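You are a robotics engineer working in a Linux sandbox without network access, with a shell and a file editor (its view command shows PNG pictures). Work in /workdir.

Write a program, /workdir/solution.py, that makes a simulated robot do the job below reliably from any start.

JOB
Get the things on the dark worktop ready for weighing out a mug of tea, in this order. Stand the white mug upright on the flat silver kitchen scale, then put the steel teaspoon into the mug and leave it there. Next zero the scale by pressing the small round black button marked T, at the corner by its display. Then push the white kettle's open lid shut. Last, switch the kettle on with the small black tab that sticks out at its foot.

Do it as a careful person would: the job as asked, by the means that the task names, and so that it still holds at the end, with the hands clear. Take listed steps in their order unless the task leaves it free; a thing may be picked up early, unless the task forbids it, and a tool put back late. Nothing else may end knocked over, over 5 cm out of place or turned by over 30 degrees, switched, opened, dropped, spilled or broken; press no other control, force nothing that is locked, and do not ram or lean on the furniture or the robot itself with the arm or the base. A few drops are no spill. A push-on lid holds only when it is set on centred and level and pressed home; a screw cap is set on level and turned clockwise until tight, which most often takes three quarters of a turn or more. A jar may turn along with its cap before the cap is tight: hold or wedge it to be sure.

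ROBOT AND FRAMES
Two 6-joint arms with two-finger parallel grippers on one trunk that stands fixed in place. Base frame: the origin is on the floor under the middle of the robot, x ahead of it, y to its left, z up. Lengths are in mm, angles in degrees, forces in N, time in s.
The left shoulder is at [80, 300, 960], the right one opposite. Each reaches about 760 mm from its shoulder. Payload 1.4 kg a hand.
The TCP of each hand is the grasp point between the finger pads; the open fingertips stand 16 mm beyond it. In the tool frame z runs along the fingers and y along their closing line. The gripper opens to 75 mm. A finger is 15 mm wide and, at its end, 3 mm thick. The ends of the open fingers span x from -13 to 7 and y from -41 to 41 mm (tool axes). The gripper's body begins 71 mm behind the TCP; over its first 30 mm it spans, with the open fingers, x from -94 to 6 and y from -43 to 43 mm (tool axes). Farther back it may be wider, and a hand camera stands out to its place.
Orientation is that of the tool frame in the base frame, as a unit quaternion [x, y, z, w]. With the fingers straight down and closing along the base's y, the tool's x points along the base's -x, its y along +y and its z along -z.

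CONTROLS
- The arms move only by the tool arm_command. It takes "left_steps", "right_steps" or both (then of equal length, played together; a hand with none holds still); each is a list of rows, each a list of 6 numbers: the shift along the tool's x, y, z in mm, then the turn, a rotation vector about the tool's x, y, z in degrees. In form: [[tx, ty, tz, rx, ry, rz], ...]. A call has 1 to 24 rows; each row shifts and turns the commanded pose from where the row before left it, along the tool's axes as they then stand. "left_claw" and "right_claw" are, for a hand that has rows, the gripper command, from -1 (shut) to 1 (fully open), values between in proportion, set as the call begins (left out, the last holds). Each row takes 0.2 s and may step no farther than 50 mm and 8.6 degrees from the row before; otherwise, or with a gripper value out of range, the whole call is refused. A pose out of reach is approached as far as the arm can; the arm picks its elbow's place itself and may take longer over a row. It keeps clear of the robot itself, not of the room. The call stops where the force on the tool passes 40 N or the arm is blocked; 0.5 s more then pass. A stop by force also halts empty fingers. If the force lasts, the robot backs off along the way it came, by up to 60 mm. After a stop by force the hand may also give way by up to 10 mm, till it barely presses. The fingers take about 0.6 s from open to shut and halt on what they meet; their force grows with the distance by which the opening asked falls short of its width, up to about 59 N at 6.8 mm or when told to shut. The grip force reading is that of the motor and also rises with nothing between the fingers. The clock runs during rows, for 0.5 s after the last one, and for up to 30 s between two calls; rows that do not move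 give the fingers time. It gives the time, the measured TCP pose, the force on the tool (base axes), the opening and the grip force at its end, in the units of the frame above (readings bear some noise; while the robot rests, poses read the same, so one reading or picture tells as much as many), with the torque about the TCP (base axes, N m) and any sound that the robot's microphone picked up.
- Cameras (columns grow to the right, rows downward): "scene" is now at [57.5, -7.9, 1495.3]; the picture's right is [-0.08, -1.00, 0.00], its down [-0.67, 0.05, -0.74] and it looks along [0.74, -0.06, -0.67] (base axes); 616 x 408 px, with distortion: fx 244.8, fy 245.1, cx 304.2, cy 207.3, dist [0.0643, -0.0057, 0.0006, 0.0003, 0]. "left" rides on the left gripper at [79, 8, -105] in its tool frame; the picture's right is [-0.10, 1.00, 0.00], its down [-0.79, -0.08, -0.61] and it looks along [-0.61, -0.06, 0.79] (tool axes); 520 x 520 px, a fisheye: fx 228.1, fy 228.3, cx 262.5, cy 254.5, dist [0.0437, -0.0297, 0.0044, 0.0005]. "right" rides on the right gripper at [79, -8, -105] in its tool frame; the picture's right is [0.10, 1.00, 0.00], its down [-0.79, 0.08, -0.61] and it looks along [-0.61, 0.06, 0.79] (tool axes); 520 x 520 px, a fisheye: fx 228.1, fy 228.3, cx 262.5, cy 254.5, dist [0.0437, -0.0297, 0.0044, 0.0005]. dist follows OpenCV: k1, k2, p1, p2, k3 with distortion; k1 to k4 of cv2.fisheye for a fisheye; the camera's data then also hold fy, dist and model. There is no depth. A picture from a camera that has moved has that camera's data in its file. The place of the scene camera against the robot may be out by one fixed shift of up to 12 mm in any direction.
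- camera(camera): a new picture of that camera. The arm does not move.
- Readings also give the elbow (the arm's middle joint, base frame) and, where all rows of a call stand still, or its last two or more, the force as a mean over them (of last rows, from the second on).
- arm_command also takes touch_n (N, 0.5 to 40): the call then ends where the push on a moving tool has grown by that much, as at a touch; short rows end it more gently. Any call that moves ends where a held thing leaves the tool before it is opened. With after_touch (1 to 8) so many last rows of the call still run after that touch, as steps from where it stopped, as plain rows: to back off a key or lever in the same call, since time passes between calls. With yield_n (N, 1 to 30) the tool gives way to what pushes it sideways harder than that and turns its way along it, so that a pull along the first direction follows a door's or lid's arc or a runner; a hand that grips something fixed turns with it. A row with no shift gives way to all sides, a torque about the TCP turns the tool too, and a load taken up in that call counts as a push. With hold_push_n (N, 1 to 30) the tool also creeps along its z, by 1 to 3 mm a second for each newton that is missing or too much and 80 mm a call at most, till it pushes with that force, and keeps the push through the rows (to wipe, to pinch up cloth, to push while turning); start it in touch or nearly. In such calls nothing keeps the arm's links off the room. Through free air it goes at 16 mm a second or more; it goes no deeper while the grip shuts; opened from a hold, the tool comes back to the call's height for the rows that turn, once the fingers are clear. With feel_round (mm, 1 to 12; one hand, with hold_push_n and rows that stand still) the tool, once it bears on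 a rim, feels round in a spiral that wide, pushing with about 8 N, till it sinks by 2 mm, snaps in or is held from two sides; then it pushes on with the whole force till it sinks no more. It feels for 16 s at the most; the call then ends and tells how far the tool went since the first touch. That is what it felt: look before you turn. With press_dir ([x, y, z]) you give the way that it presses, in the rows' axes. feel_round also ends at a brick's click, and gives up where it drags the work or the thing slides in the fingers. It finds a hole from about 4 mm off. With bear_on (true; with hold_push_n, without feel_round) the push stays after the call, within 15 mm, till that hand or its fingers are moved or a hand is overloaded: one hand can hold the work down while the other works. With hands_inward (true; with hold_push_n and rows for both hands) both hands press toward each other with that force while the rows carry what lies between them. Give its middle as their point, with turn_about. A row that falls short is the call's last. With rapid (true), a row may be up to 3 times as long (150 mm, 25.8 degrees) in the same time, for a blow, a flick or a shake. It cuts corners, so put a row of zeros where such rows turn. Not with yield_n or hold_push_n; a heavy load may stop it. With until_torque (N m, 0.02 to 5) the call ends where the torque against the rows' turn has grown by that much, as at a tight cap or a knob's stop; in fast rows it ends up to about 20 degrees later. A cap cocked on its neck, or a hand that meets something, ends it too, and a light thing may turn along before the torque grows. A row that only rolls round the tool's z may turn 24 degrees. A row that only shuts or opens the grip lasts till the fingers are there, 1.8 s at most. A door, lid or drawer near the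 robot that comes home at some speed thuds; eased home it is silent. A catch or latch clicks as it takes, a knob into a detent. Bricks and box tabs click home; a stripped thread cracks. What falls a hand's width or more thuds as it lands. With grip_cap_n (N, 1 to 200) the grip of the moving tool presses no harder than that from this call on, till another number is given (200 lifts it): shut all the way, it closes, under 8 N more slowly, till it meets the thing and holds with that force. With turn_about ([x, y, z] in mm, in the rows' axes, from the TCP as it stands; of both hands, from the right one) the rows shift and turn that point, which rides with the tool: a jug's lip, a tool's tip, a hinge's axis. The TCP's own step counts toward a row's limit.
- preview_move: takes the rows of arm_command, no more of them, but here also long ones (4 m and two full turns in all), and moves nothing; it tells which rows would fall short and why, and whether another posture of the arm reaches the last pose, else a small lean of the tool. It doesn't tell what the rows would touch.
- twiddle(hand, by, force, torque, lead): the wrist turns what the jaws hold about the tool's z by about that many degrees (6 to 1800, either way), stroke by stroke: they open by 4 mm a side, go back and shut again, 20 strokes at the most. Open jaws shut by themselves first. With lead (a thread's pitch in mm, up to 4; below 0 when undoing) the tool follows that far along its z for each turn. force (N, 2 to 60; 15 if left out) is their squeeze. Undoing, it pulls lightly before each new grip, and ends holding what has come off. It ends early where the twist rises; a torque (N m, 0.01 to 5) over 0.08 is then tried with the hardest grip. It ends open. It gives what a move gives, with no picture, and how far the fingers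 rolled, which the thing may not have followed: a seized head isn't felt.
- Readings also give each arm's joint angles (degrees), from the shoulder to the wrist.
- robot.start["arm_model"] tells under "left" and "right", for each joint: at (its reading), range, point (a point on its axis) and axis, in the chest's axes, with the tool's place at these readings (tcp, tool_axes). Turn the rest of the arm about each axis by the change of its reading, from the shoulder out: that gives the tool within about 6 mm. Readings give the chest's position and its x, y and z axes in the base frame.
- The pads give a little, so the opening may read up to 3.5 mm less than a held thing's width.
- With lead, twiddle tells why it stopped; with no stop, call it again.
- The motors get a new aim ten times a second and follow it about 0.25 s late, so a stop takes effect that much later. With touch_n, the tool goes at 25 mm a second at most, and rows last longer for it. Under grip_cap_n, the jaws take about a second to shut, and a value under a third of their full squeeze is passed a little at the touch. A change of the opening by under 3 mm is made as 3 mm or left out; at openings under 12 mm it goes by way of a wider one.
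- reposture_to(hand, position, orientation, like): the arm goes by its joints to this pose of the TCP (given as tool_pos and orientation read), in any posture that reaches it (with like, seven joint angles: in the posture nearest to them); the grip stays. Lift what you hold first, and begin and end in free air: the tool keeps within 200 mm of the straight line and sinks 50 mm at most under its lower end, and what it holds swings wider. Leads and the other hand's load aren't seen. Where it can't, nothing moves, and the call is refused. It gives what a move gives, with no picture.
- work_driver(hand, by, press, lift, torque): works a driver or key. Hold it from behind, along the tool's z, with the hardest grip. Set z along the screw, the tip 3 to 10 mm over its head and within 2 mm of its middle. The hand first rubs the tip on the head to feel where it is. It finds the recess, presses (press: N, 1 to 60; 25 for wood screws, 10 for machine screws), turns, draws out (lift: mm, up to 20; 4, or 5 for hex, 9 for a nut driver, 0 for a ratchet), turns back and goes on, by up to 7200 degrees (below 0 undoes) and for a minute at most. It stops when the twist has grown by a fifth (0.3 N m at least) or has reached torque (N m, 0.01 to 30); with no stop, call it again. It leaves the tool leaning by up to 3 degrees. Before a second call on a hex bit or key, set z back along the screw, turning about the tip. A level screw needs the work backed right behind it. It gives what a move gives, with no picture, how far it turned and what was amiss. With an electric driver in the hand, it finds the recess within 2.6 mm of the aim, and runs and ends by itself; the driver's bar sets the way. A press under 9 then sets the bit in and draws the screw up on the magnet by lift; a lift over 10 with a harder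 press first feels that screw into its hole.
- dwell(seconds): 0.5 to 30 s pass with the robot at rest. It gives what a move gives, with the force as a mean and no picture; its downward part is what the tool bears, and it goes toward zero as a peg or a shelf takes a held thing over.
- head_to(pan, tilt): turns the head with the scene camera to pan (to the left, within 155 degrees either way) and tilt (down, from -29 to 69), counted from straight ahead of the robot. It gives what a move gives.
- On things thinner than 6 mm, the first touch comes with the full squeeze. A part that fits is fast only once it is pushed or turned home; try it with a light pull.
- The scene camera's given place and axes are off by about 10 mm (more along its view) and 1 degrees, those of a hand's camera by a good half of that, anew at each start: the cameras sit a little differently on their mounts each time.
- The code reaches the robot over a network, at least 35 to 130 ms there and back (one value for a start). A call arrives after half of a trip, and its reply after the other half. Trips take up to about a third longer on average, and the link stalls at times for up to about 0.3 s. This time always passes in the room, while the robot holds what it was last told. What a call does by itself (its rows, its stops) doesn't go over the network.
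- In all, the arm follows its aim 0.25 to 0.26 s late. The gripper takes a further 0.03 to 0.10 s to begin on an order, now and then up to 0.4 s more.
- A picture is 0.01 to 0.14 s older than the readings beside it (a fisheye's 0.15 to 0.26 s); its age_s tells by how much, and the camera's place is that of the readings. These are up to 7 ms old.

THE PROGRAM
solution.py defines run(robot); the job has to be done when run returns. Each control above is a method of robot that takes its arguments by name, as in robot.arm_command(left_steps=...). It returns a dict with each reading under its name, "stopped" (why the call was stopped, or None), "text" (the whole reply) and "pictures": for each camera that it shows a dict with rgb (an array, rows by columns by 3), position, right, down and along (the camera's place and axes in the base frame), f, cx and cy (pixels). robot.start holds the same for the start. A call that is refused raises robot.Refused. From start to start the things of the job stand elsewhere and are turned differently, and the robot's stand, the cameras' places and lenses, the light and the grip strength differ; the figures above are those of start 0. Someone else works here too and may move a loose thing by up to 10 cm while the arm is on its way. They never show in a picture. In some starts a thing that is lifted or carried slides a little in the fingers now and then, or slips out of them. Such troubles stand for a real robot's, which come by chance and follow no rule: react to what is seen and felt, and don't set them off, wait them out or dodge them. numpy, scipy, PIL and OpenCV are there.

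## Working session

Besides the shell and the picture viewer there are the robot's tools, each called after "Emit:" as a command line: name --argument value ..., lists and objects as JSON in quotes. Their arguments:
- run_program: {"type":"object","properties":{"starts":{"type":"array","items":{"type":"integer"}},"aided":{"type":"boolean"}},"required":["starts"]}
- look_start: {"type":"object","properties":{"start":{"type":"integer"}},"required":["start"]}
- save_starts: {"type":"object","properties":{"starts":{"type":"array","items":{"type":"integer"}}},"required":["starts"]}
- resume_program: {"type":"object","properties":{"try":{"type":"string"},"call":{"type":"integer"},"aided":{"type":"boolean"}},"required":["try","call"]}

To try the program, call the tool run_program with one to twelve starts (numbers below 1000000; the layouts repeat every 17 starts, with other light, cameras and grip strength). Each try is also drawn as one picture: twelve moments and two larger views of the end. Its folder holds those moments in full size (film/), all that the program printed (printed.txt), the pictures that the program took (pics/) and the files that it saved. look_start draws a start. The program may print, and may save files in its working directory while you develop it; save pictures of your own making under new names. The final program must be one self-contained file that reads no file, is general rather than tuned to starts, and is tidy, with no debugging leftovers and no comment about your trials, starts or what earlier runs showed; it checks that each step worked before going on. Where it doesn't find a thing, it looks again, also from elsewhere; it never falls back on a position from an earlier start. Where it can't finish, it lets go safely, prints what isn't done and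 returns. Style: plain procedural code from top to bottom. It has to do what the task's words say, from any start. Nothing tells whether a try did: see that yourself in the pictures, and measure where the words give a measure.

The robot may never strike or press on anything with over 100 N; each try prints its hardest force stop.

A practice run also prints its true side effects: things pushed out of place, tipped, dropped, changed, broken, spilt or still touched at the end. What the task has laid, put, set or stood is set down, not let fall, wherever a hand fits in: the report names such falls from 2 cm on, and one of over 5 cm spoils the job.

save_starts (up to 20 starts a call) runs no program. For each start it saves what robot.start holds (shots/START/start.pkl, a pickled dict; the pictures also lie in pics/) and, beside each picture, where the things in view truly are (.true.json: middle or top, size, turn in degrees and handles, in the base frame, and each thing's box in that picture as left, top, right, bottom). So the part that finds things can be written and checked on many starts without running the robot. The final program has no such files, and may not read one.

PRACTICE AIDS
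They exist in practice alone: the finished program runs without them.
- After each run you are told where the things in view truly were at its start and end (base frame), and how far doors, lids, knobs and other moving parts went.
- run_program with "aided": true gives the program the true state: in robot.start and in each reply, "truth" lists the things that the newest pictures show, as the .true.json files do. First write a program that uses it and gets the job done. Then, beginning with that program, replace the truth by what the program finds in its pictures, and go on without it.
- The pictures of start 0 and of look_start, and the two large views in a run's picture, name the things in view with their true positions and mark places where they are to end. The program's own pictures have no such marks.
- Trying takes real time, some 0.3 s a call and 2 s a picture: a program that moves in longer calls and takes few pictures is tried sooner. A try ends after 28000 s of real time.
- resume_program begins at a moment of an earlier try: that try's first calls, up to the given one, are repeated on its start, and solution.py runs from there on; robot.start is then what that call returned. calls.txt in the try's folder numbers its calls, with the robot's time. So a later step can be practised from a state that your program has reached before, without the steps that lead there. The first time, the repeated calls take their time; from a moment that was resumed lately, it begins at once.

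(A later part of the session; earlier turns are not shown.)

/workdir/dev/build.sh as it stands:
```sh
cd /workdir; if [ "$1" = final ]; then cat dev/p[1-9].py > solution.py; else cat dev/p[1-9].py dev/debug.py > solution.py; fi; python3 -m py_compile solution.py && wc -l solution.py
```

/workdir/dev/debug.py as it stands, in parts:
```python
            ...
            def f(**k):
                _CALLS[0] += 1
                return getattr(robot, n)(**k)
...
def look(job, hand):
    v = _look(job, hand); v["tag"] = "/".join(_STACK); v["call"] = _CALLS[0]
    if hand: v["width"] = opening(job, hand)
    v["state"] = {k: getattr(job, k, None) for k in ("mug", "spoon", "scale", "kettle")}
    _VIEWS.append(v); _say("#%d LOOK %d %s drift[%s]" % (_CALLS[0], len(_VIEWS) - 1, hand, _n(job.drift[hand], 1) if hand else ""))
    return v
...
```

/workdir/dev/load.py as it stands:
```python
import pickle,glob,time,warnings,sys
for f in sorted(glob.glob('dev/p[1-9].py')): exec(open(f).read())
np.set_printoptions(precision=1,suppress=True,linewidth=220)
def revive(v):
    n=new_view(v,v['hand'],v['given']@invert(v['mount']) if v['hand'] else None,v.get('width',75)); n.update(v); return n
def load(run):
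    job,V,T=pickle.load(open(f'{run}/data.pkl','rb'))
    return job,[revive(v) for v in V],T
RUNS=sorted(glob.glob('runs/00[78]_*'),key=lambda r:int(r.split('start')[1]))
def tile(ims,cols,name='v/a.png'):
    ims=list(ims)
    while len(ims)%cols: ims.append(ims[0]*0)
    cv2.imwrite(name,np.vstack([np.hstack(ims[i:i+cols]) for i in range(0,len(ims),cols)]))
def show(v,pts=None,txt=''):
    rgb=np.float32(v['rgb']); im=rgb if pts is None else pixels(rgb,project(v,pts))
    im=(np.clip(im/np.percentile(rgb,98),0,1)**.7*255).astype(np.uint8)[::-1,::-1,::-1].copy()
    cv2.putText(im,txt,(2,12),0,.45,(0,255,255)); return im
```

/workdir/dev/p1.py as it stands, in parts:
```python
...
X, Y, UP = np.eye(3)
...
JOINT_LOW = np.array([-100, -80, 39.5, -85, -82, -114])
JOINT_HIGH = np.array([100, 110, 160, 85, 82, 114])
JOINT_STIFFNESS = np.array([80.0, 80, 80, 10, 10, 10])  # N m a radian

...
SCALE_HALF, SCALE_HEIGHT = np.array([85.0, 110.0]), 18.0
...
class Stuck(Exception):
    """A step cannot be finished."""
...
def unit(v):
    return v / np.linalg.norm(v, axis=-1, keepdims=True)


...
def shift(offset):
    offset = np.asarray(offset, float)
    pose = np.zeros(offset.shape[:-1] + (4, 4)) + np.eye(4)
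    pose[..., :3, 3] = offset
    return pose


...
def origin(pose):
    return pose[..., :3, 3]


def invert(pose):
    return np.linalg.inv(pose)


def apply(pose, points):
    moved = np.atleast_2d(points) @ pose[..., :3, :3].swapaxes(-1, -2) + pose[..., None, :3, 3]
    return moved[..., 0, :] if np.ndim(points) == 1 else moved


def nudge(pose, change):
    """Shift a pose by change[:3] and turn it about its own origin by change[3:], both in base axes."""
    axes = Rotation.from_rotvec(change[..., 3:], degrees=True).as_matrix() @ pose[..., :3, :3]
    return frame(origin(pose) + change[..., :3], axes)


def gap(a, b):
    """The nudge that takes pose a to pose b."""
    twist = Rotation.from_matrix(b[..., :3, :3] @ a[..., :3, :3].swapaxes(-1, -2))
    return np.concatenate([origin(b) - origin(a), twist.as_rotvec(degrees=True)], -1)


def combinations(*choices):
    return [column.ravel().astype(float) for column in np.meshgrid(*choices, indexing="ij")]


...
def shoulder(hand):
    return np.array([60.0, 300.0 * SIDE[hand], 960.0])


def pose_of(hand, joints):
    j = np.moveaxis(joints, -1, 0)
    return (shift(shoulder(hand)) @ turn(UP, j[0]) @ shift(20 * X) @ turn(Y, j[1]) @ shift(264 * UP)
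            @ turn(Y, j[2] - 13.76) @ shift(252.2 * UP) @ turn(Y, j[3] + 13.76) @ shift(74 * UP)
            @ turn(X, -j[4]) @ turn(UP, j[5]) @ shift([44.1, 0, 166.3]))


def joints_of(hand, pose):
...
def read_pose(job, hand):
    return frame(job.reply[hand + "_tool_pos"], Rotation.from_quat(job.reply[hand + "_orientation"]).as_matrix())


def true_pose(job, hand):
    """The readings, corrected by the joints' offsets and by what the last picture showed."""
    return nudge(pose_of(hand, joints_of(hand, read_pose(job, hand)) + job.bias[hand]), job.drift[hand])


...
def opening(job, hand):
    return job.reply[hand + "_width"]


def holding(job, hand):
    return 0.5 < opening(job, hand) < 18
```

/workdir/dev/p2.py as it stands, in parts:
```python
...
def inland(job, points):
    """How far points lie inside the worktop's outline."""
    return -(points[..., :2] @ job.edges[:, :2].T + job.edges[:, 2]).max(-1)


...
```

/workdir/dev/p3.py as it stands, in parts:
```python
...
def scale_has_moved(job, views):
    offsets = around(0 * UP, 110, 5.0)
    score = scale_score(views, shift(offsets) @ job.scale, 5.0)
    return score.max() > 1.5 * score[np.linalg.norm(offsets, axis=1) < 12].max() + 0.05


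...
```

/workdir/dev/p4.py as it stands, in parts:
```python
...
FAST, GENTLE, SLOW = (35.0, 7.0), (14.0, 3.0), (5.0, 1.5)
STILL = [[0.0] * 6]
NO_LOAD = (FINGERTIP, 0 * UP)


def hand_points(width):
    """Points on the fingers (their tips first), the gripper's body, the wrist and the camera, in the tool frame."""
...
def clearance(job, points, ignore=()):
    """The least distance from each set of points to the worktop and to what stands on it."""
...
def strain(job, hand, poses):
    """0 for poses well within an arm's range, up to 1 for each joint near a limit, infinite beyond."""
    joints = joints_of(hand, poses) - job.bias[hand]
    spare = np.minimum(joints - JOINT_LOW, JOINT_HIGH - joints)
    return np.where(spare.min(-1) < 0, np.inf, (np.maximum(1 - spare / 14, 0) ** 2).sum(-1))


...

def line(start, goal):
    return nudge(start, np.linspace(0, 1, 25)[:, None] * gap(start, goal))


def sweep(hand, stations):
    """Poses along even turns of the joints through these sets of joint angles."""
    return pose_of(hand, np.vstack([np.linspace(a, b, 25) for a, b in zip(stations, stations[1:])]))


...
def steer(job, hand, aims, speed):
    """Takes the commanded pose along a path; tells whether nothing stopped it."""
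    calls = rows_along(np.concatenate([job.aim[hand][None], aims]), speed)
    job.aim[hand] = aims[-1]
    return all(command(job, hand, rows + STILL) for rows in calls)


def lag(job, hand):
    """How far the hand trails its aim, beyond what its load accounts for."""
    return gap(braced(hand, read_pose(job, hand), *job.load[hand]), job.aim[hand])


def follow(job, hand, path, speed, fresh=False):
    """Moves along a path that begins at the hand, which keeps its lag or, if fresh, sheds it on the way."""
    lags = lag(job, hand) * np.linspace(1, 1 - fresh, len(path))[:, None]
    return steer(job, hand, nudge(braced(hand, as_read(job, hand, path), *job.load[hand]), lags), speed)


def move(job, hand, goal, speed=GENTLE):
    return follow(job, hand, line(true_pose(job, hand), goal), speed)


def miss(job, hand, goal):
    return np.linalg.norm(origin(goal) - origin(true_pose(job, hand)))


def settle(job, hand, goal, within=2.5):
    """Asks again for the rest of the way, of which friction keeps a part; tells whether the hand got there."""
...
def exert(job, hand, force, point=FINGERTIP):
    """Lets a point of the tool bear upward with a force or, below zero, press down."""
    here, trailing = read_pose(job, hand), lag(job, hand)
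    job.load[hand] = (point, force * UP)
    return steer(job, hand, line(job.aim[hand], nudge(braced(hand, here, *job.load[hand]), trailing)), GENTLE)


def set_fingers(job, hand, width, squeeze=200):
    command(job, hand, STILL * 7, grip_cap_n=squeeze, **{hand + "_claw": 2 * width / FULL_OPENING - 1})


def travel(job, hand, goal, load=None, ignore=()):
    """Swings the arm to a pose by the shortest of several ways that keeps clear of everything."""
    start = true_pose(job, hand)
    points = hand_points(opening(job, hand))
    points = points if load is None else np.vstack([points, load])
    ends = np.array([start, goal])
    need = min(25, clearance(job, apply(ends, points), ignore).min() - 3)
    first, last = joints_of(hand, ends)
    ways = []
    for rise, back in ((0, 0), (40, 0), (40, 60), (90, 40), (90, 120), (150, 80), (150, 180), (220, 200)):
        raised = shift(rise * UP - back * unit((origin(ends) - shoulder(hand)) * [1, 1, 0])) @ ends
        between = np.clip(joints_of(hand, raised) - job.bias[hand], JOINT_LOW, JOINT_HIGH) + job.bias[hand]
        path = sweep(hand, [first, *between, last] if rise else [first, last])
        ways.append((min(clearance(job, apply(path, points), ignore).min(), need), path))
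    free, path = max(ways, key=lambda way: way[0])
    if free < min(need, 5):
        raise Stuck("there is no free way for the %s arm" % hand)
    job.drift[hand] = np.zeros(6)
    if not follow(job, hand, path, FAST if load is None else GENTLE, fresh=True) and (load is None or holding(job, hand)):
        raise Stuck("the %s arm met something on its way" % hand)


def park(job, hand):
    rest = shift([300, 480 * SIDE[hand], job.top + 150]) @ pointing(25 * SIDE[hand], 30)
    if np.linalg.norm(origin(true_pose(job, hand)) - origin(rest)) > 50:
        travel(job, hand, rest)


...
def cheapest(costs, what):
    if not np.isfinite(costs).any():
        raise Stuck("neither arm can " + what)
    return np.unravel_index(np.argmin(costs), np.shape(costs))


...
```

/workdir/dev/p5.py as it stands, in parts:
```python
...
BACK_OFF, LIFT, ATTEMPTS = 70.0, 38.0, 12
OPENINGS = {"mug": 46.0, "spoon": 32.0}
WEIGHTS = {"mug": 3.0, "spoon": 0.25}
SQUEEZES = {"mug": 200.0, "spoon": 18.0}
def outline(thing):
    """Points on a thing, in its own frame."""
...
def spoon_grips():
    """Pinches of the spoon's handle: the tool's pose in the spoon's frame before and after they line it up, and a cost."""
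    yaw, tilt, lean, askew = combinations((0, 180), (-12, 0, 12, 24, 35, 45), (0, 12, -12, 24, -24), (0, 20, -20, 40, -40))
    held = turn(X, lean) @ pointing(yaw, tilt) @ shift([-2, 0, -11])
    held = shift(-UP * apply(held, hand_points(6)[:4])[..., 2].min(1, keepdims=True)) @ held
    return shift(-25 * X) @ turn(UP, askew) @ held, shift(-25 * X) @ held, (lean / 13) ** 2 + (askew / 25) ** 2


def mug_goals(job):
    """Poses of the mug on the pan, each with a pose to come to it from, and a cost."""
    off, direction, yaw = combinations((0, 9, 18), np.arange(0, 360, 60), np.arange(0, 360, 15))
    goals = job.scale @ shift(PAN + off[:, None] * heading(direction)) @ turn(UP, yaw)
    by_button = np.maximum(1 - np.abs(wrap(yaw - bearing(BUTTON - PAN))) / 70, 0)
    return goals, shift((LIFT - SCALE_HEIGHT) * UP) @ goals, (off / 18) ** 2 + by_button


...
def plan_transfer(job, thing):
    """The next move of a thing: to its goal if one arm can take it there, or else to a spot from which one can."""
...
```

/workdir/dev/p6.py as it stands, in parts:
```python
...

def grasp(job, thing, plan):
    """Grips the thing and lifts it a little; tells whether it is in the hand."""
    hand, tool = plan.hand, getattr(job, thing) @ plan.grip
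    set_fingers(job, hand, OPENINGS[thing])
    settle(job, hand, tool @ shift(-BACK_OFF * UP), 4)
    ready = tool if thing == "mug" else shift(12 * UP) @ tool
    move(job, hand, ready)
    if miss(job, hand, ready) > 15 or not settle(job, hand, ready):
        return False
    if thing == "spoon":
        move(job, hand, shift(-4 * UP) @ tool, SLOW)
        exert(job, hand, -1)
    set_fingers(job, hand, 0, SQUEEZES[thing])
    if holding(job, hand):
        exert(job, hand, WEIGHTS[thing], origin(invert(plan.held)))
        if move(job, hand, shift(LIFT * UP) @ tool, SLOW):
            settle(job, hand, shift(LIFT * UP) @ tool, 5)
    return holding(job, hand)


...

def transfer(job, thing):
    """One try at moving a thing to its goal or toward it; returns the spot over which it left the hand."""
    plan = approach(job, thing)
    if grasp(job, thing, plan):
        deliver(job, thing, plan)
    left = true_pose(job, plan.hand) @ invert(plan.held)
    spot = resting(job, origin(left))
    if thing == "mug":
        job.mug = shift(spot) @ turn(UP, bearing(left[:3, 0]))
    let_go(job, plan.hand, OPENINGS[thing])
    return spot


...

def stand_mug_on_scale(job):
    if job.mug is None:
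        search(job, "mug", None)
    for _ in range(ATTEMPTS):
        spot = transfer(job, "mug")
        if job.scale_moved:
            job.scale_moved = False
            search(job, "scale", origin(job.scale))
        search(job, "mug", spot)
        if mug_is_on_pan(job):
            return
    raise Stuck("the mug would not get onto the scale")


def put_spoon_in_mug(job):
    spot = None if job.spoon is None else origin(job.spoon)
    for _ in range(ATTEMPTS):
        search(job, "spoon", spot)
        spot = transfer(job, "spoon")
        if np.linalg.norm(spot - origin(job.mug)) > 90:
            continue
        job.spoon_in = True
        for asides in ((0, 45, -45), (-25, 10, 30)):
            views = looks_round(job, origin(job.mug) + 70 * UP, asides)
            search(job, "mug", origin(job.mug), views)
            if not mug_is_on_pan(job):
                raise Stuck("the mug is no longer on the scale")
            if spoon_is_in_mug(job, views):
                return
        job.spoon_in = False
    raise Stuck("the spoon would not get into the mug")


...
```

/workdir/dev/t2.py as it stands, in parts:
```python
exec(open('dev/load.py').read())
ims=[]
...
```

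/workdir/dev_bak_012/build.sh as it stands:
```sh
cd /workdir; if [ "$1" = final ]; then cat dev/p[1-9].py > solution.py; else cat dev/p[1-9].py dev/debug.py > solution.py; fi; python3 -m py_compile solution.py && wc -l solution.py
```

```bash
cd /workdir; python3 - <<'EOF'
def edit(f):
    global s,F
    if F: open(F,'w').write(s)
    F=f
    if f: s=open(f).read()
F=None
def rep(a,b):
    global s
    assert s.count(a)==1,a
    s=s.replace(a,b)
def cut(a,b,new):
    global s
    i,j=s.index(a),s.index(b); s=s[:i]+new+s[j:]
edit('dev/p1.py')
rep('JOINT_STIFFNESS =','WRIST_STOPS = np.array([86.5, 86.5, 116.5])\nJOINT_STIFFNESS =')
edit('dev/p4.py')
rep('''    """Takes the commanded pose along a path; tells whether nothing stopped it."""
    calls =''','''    """Takes the commanded pose along a path, as far as the wrist bends; tells whether nothing stopped it."""
    joints = joints_of(hand, aims)
    joints[:, 3:] = np.clip(joints[:, 3:], -WRIST_STOPS, WRIST_STOPS)
    aims = pose_of(hand, joints)
    calls =''')
rep('''def line(start, goal):
    return nudge(start, np.linspace(0, 1, 25)[:, None] * gap(start, goal))
''','''def line(start, goal):
    return nudge(start, SHARES * gap(start, goal))
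''')
rep('STILL = [[0.0] * 6]\n','STILL = [[0.0] * 6]\nSHARES = np.linspace(0, 1, 25)[:, None]\n')
cut('def travel(','def park(','''def travel(job, hand, goal):
    """Swings an empty hand to a pose by the shortest of several ways that keeps clear of everything."""
    ends, points = np.array([true_pose(job, hand), goal]), hand_points(opening(job, hand))
    need = min(25, clearance(job, apply(ends, points)).min() - 3)
    first, last = joints_of(hand, ends)
    ways = []
    for rise, back in ((0, 0), (40, 0), (40, 60), (90, 40), (90, 120), (150, 80), (150, 180), (220, 200)):
        raised = shift(rise * UP - back * unit((origin(ends) - shoulder(hand)) * [1, 1, 0])) @ ends
        between = np.clip(joints_of(hand, raised) - job.bias[hand], JOINT_LOW, JOINT_HIGH) + job.bias[hand]
        path = sweep(hand, [first, *between, last] if rise else [first, last])
        ways.append((min(clearance(job, apply(path, points)).min(), need), path))
    free, path = max(ways, key=lambda way: way[0])
    if free < min(need, 5):
        raise Stuck("there is no free way for the %s arm" % hand)
    job.drift[hand] = np.zeros(6)
    if not follow(job, hand, path, FAST, fresh=True):
        raise Stuck("the %s arm met something on its way" % hand)
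    if np.linalg.norm(lag(job, hand)[:3]) > 20:
        job.aim[hand] = read_pose(job, hand)


''')
edit('dev/p5.py')
rep('shift((LIFT - SCALE_HEIGHT) * UP) @ goals','shift(LIFT * UP) @ goals')
rep('(askew / 25) ** 2','(askew / 20) ** 2')
s+='''

def carrying_path(job, thing, plan, start):
    """The best of many arcs from a pose of the hand to the plan's entry: clear of everything, low, and over the worktop."""
    bulge = np.column_stack(combinations(*[np.arange(-150, 151, 50)] * 2, (0, 25, 60, 110, 170, 240)))
    changes = np.array([SHARES ** [1, 1, 1, pace, pace, pace] * gap(start, plan.entry @ plan.held) for pace in (1, 0.6, 1.6)])
    arcs = shift(2 * SHARES * (1 - SHARES) * bulge[:, None]) @ nudge(start, changes.reshape(-1, 6)).reshape(3, 1, -1, 4, 4)
    arcs, load = arcs.reshape(-1, len(SHARES), 4, 4), apply(invert(plan.held), outline(thing))
    strains = np.minimum(strain(job, plan.hand, arcs), 30).mean(1)
    free = clearance(job, apply(arcs, np.vstack([hand_points(10), load])), (thing,))
    overhang = np.maximum(1 - inland(job, apply(arcs, load)).min(-1) / 90, 0)
    costs = strains + (30 * np.maximum(1 - free / 32, 0) ** 2 + 10 * overhang ** 2).mean(1)
    costs += np.tile(np.linalg.norm(bulge, axis=1), 3) / 150 + np.where(free.min(1) < min(free[0, 0] - 3, 8), np.inf, 0)
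    return arcs[cheapest(costs, "carry the " + thing)]
'''
edit('dev/p6.py')
cut('def grasp(','def transfer(','''def set_down(job, hand, thing, tool):
    if holding(job, hand) and move(job, hand, shift(-3 * UP) @ tool, SLOW):
        exert(job, hand, -0.5 * (thing == "mug"), job.load[hand][0])


def grasp(job, thing, plan):
    """Grips the thing and lifts it a little; tells whether it sits well in the hand, and puts it back if it has slid."""
    hand, tool = plan.hand, getattr(job, thing) @ plan.grip
    set_fingers(job, hand, OPENINGS[thing])
    settle(job, hand, tool @ shift(-BACK_OFF * UP), 4)
    ready = tool if thing == "mug" else shift(12 * UP) @ tool
    move(job, hand, ready)
    if miss(job, hand, ready) > 15 or not settle(job, hand, ready):
        return False
    if thing == "spoon":
        move(job, hand, shift(-5 * UP) @ tool, SLOW)
        exert(job, hand, -1)
    set_fingers(job, hand, 0, SQUEEZES[thing])
    width = opening(job, hand)
    if holding(job, hand):
        exert(job, hand, WEIGHTS[thing], origin(invert(plan.held)))
        if move(job, hand, shift(LIFT * UP) @ tool, SLOW):
            settle(job, hand, shift(LIFT * UP) @ tool, 5)
    if opening(job, hand) < width - 2:
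        set_down(job, hand, thing, tool)
        return False
    return holding(job, hand)


def deliver(job, thing, plan):
    """Carries the held thing to the plan's goal and lowers it, unless it slips out on the way."""
    hand, entry, goal = plan.hand, plan.entry @ plan.held, plan.goal @ plan.held
    follow(job, hand, carrying_path(job, thing, plan, true_pose(job, hand)), GENTLE, fresh=True)
    view = look(job, hand)
    if not holding(job, hand):
        return
    if thing == "mug" and plan.final and scale_has_moved(job, [view, look(job, None)]):
        goal = job.mug @ plan.held
        entry, job.scale_moved = shift(LIFT * UP) @ goal, True
        move(job, hand, entry)
    settle(job, hand, entry, 3)
    set_down(job, hand, thing, goal)


''')
edit(None)
EOF
sh dev/build.sh
cat > dev/t.py <<'EOF'
exec(open('dev/load.py').read())
rng=np.random.default_rng(0)
def report(job,thing,plan):
    start=shift(LIFT*UP)@getattr(job,thing)@plan.grip
    t=time.time()
    try: p=carrying_path(job,thing,plan,start)
    except Stuck as e: print('STUCK',e); return
    load=apply(invert(plan.held),outline(thing)); L=apply(p,load)
    j=joints_of(plan.hand,p)-job.bias[plan.hand]; spare=np.minimum(j-JOINT_LOW,JOINT_HIGH-j)
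    inl=inland(job,L).min(-1); low=L[...,2].min(-1)-job.top
    print(thing[:2],plan.hand[0],'F' if plan.final else 'h','%.1f'%plan.cost,'from',origin(getattr(job,thing))[:2].round(),'free %.0f/%.0f'%(clearance(job,apply(p,hand_points(10)),(thing,)).min(),clearance(job,L,(thing,)).min()),'spare %.0f(j%d)'%(spare.min(),spare.min(0).argmin()),'inland',inl[[0,4,8,12]].round(),'min %.0f'%inl.min(),'low',low[::6].round(),'bulge',(2*(origin(p[12])-(origin(p[0])+origin(p[-1]))/2)).round(),'%.1fs'%(time.time()-t))
for r in sorted(glob.glob('runs/01[23]_*'))[::1]:
  job,V,T=pickle.load(open(r+'/data.pkl','rb')); job.lid_shut=job.spoon_in=False
  for tag,thing in (('stand_mug_on_scale','mug'),('put_spoon_in_mug','spoon')):
    for v in [v for v in V if v['tag']==tag][:2]:
      for k,x in v['state'].items(): setattr(job,k,x)
      if thing=='spoon' and np.linalg.norm(origin(job.spoon)-origin(v['place']))>260: continue
      print(r[-2:],end=' '); report(job,thing,plan_transfer(job,thing))
      if r[-2:] not in ('54','55'): break
EOF
python3 dev/t.py
```

```text
1391 solution.py
52 mu r h 3.2 from [ 510. -404.] free 68/29 spare 23(j2) inland [-0. 37. 61. 73.] min -0 low [38. 47. 50. 47. 38.] bulge [100.  50.  25.] 0.8s
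52 sp r F 2.1 from [ 558. -206.] free 38/24 spare 7(j2) inland [ 48.  75.  96. 113.] min 48 low [ 40.  77. 113. 134. 137.] bulge [  0.   0. 110.] 0.5s
54 mu r h 3.3 from [ 563. -294.] free 69/26 spare 8(j2) inland [25. 55. 73. 74.] min 25 low [38. 47. 51. 47. 38.] bulge [50.  0. 25.] 0.7s
54 mu l F 0.6 from [541.  11.] free 94/30 spare 14(j2) inland [ 40.  69.  93. 111.] min 40 low [38. 52. 59. 61. 56.] bulge [50. -0. 25.] 0.7s
54 sp r h 4.1 from [565. -94.] free 26/30 spare 1(j2) inland [34. 60. 76. 82.] min 30 low [40. 40. 40. 40. 40.] bulge [100. -50.   0.] 0.5s
54 sp l F 1.7 from [513.  -2.] free 38/24 spare 6(j2) inland [28. 42. 69. 99.] min 26 low [ 40.  81. 116. 137. 137.] bulge [ 50.   0. 110.] 0.5s
55 mu r h 3.0 from [ 538. -191.] free 74/24 spare 19(j2) inland [25. 51. 67. 74.] min 25 low [38. 47. 50. 47. 38.] bulge [100. -50.  25.] 0.7s
55 mu l F 0.7 from [544. -67.] free 103/33 spare 14(j2) inland [31. 49. 66. 83.] min 31 low [38. 52. 59. 61. 56.] bulge [ 0.  0. 25.] 0.8s
55 sp r h 10.2 from [645. -51.] free 24/28 spare 14(j2) inland [152. 132. 111.  90.] min 26 low [40. 49. 52. 49. 40.] bulge [ 0.  0. 25.] 0.5s
55 sp l F 2.1 from [503. 134.] free 36/24 spare 12(j2) inland [  0.  43.  86. 122.] min 0 low [ 40. 103. 147. 160. 137.] bulge [100.  50. 170.] 0.6s
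56 mu r h 3.6 from [ 520. -232.] free 81/24 spare 11(j2) inland [11. 48. 69. 78.] min 11 low [38. 60. 68. 60. 38.] bulge [ 100. -150.   60.] 0.8s
56 sp l h 4.9 from [564. -32.] free 38/32 spare 6(j2) inland [30. 58. 75. 81.] min 29 low [40. 40. 40. 40. 40.] bulge [100.   0.   0.] 0.5s
57 mu r h 3.0 from [ 546. -170.] free 74/30 spare 6(j2) inland [38. 53. 61. 62.] min 33 low [38. 47. 50. 47. 38.] bulge [50.  0. 25.] 0.7s
57 sp l h 4.9 from [583.   2.] free 28/30 spare 17(j3) inland [50. 70. 80. 81.] min 26 low [40. 62. 70. 62. 40.] bulge [100.   0.  60.] 0.5s
58 mu r h 3.2 from [ 572. -189.] free 62/27 spare 16(j2) inland [58. 73. 76. 74.] min 27 low [38. 47. 51. 47. 38.] bulge [50.  0. 25.] 0.8s
58 sp l h 7.3 from [600.   5.] free 30/30 spare 1(j2) inland [77. 79. 71. 62.] min 24 low [40. 49. 52. 49. 40.] bulge [ 0.  0. 25.] 0.5s
59 mu r F 2.1 from [ 490. -460.] free 62/29 spare 4(j2) inland [12. 37. 54. 71.] min 12 low [38. 42. 47. 52. 56.] bulge [0. 0. 0.] 0.7s
59 sp r F 1.7 from [ 492. -210.] free 38/24 spare 4(j5) inland [ 18.  68. 104. 121.] min 18 low [ 40.  81. 116. 136. 137.] bulge [ 50. -50. 110.] 0.5s
67 mu r F 2.0 from [ 510. -532.] free 82/31 spare 2(j2) inland [-4. 62. 63. 69.] min -4 low [38. 52. 59. 61. 56.] bulge [-50.   0.  25.] 0.8s
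67 sp r h 4.7 from [ 556. -107.] free 33/29 spare 29(j2) inland [68. 83. 93. 93.] min 26 low [40. 49. 52. 49. 40.] bulge [100.   0.  25.] 0.5s
60 mu r F 2.6 from [ 550. -469.] free 59/21 spare 1(j2) inland [25. 84. 94. 99.] min 25 low [38. 65. 77. 74. 56.] bulge [ 0.  0. 60.] 0.8s
60 sp r F 1.8 from [ 478. -233.] free 38/24 spare 4(j5) inland [13. 61. 76. 90.] min 13 low [ 40. 110. 137. 142. 137.] bulge [ 50. -50. 110.] 0.5s
61 mu r F 1.5 from [ 524. -358.] free 77/28 spare 3(j2) inland [64. 59. 60. 66.] min 59 low [38. 52. 60. 61. 56.] bulge [-50.   0.  25.] 0.7s
61 sp r h 3.2 from [ 524. -116.] free 37/36 spare 20(j3) inland [ 42.  77.  99. 106.] min 29 low [40. 40. 40. 40. 40.] bulge [150.   0.   0.] 0.4s
62 mu r F 2.3 from [ 499. -478.] free 82/25 spare 1(j2) inland [19. 39. 57. 73.] min 19 low [38. 42. 47. 52. 56.] bulge [0. 0. 0.] 0.7s
62 sp r F 1.6 from [ 508. -248.] free 38/24 spare 16(j2) inland [50. 71. 81. 95.] min 50 low [ 40.  79. 116. 137. 137.] bulge [  0.   0. 110.] 0.4s
63 mu r h 3.5 from [ 558. -242.] free 72/25 spare 11(j2) inland [41. 66. 78. 81.] min 25 low [38. 47. 51. 47. 38.] bulge [ 100. -100.   25.] 0.6s
63 sp l F 2.5 from [515.  29.] free 38/24 spare 7(j2) inland [ 8. 25. 57. 90.] min 7 low [ 40.  81. 116. 137. 137.] bulge [ 50.   0. 110.] 0.3s
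64 mu r F 2.3 from [ 551. -330.] free 40/18 spare 1(j2) inland [77. 79. 82. 87.] min 77 low [38. 42. 47. 52. 56.] bulge [0. 0. 0.] 0.5s
64 sp r F 2.1 from [453. -91.] free 38/24 spare 10(j3) inland [  7.  30.  66. 101.] min 6 low [ 40.  83. 117. 136. 137.] bulge [ 100. -100.  110.] 0.4s
65 mu r h 3.5 from [ 540. -298.] free 86/28 spare 11(j2) inland [34. 44. 51. 54.] min 34 low [38. 47. 51. 47. 38.] bulge [ 0.  0. 25.] 0.6s
65 sp r F 3.6 from [487. -46.] free 38/23 spare 4(j2) inland [  6.  49.  98. 138.] min 6 low [ 40.  98. 140. 155. 136.] bulge [ 150. -100.  170.] 0.5s
66 mu r F 2.2 from [ 482. -398.] free 74/23 spare 3(j2) inland [15. 39. 57. 75.] min 15 low [38. 52. 59. 61. 56.] bulge [ 0.  0. 25.] 0.5s
66 sp r F 1.6 from [ 496. -264.] free 38/24 spare 10(j2) inland [ 52.  79.  92. 106.] min 52 low [ 40. 106. 133. 141. 137.] bulge [ 50.   0. 110.] 0.3s
```

```bash
cd /workdir; sed -i 's/np.minimum(strain(job, plan.hand, arcs), 30)/np.minimum(strain(job, plan.hand, arcs), 100)/' dev/p5.py; sh dev/build.sh
```

```text
1391 solution.py
```

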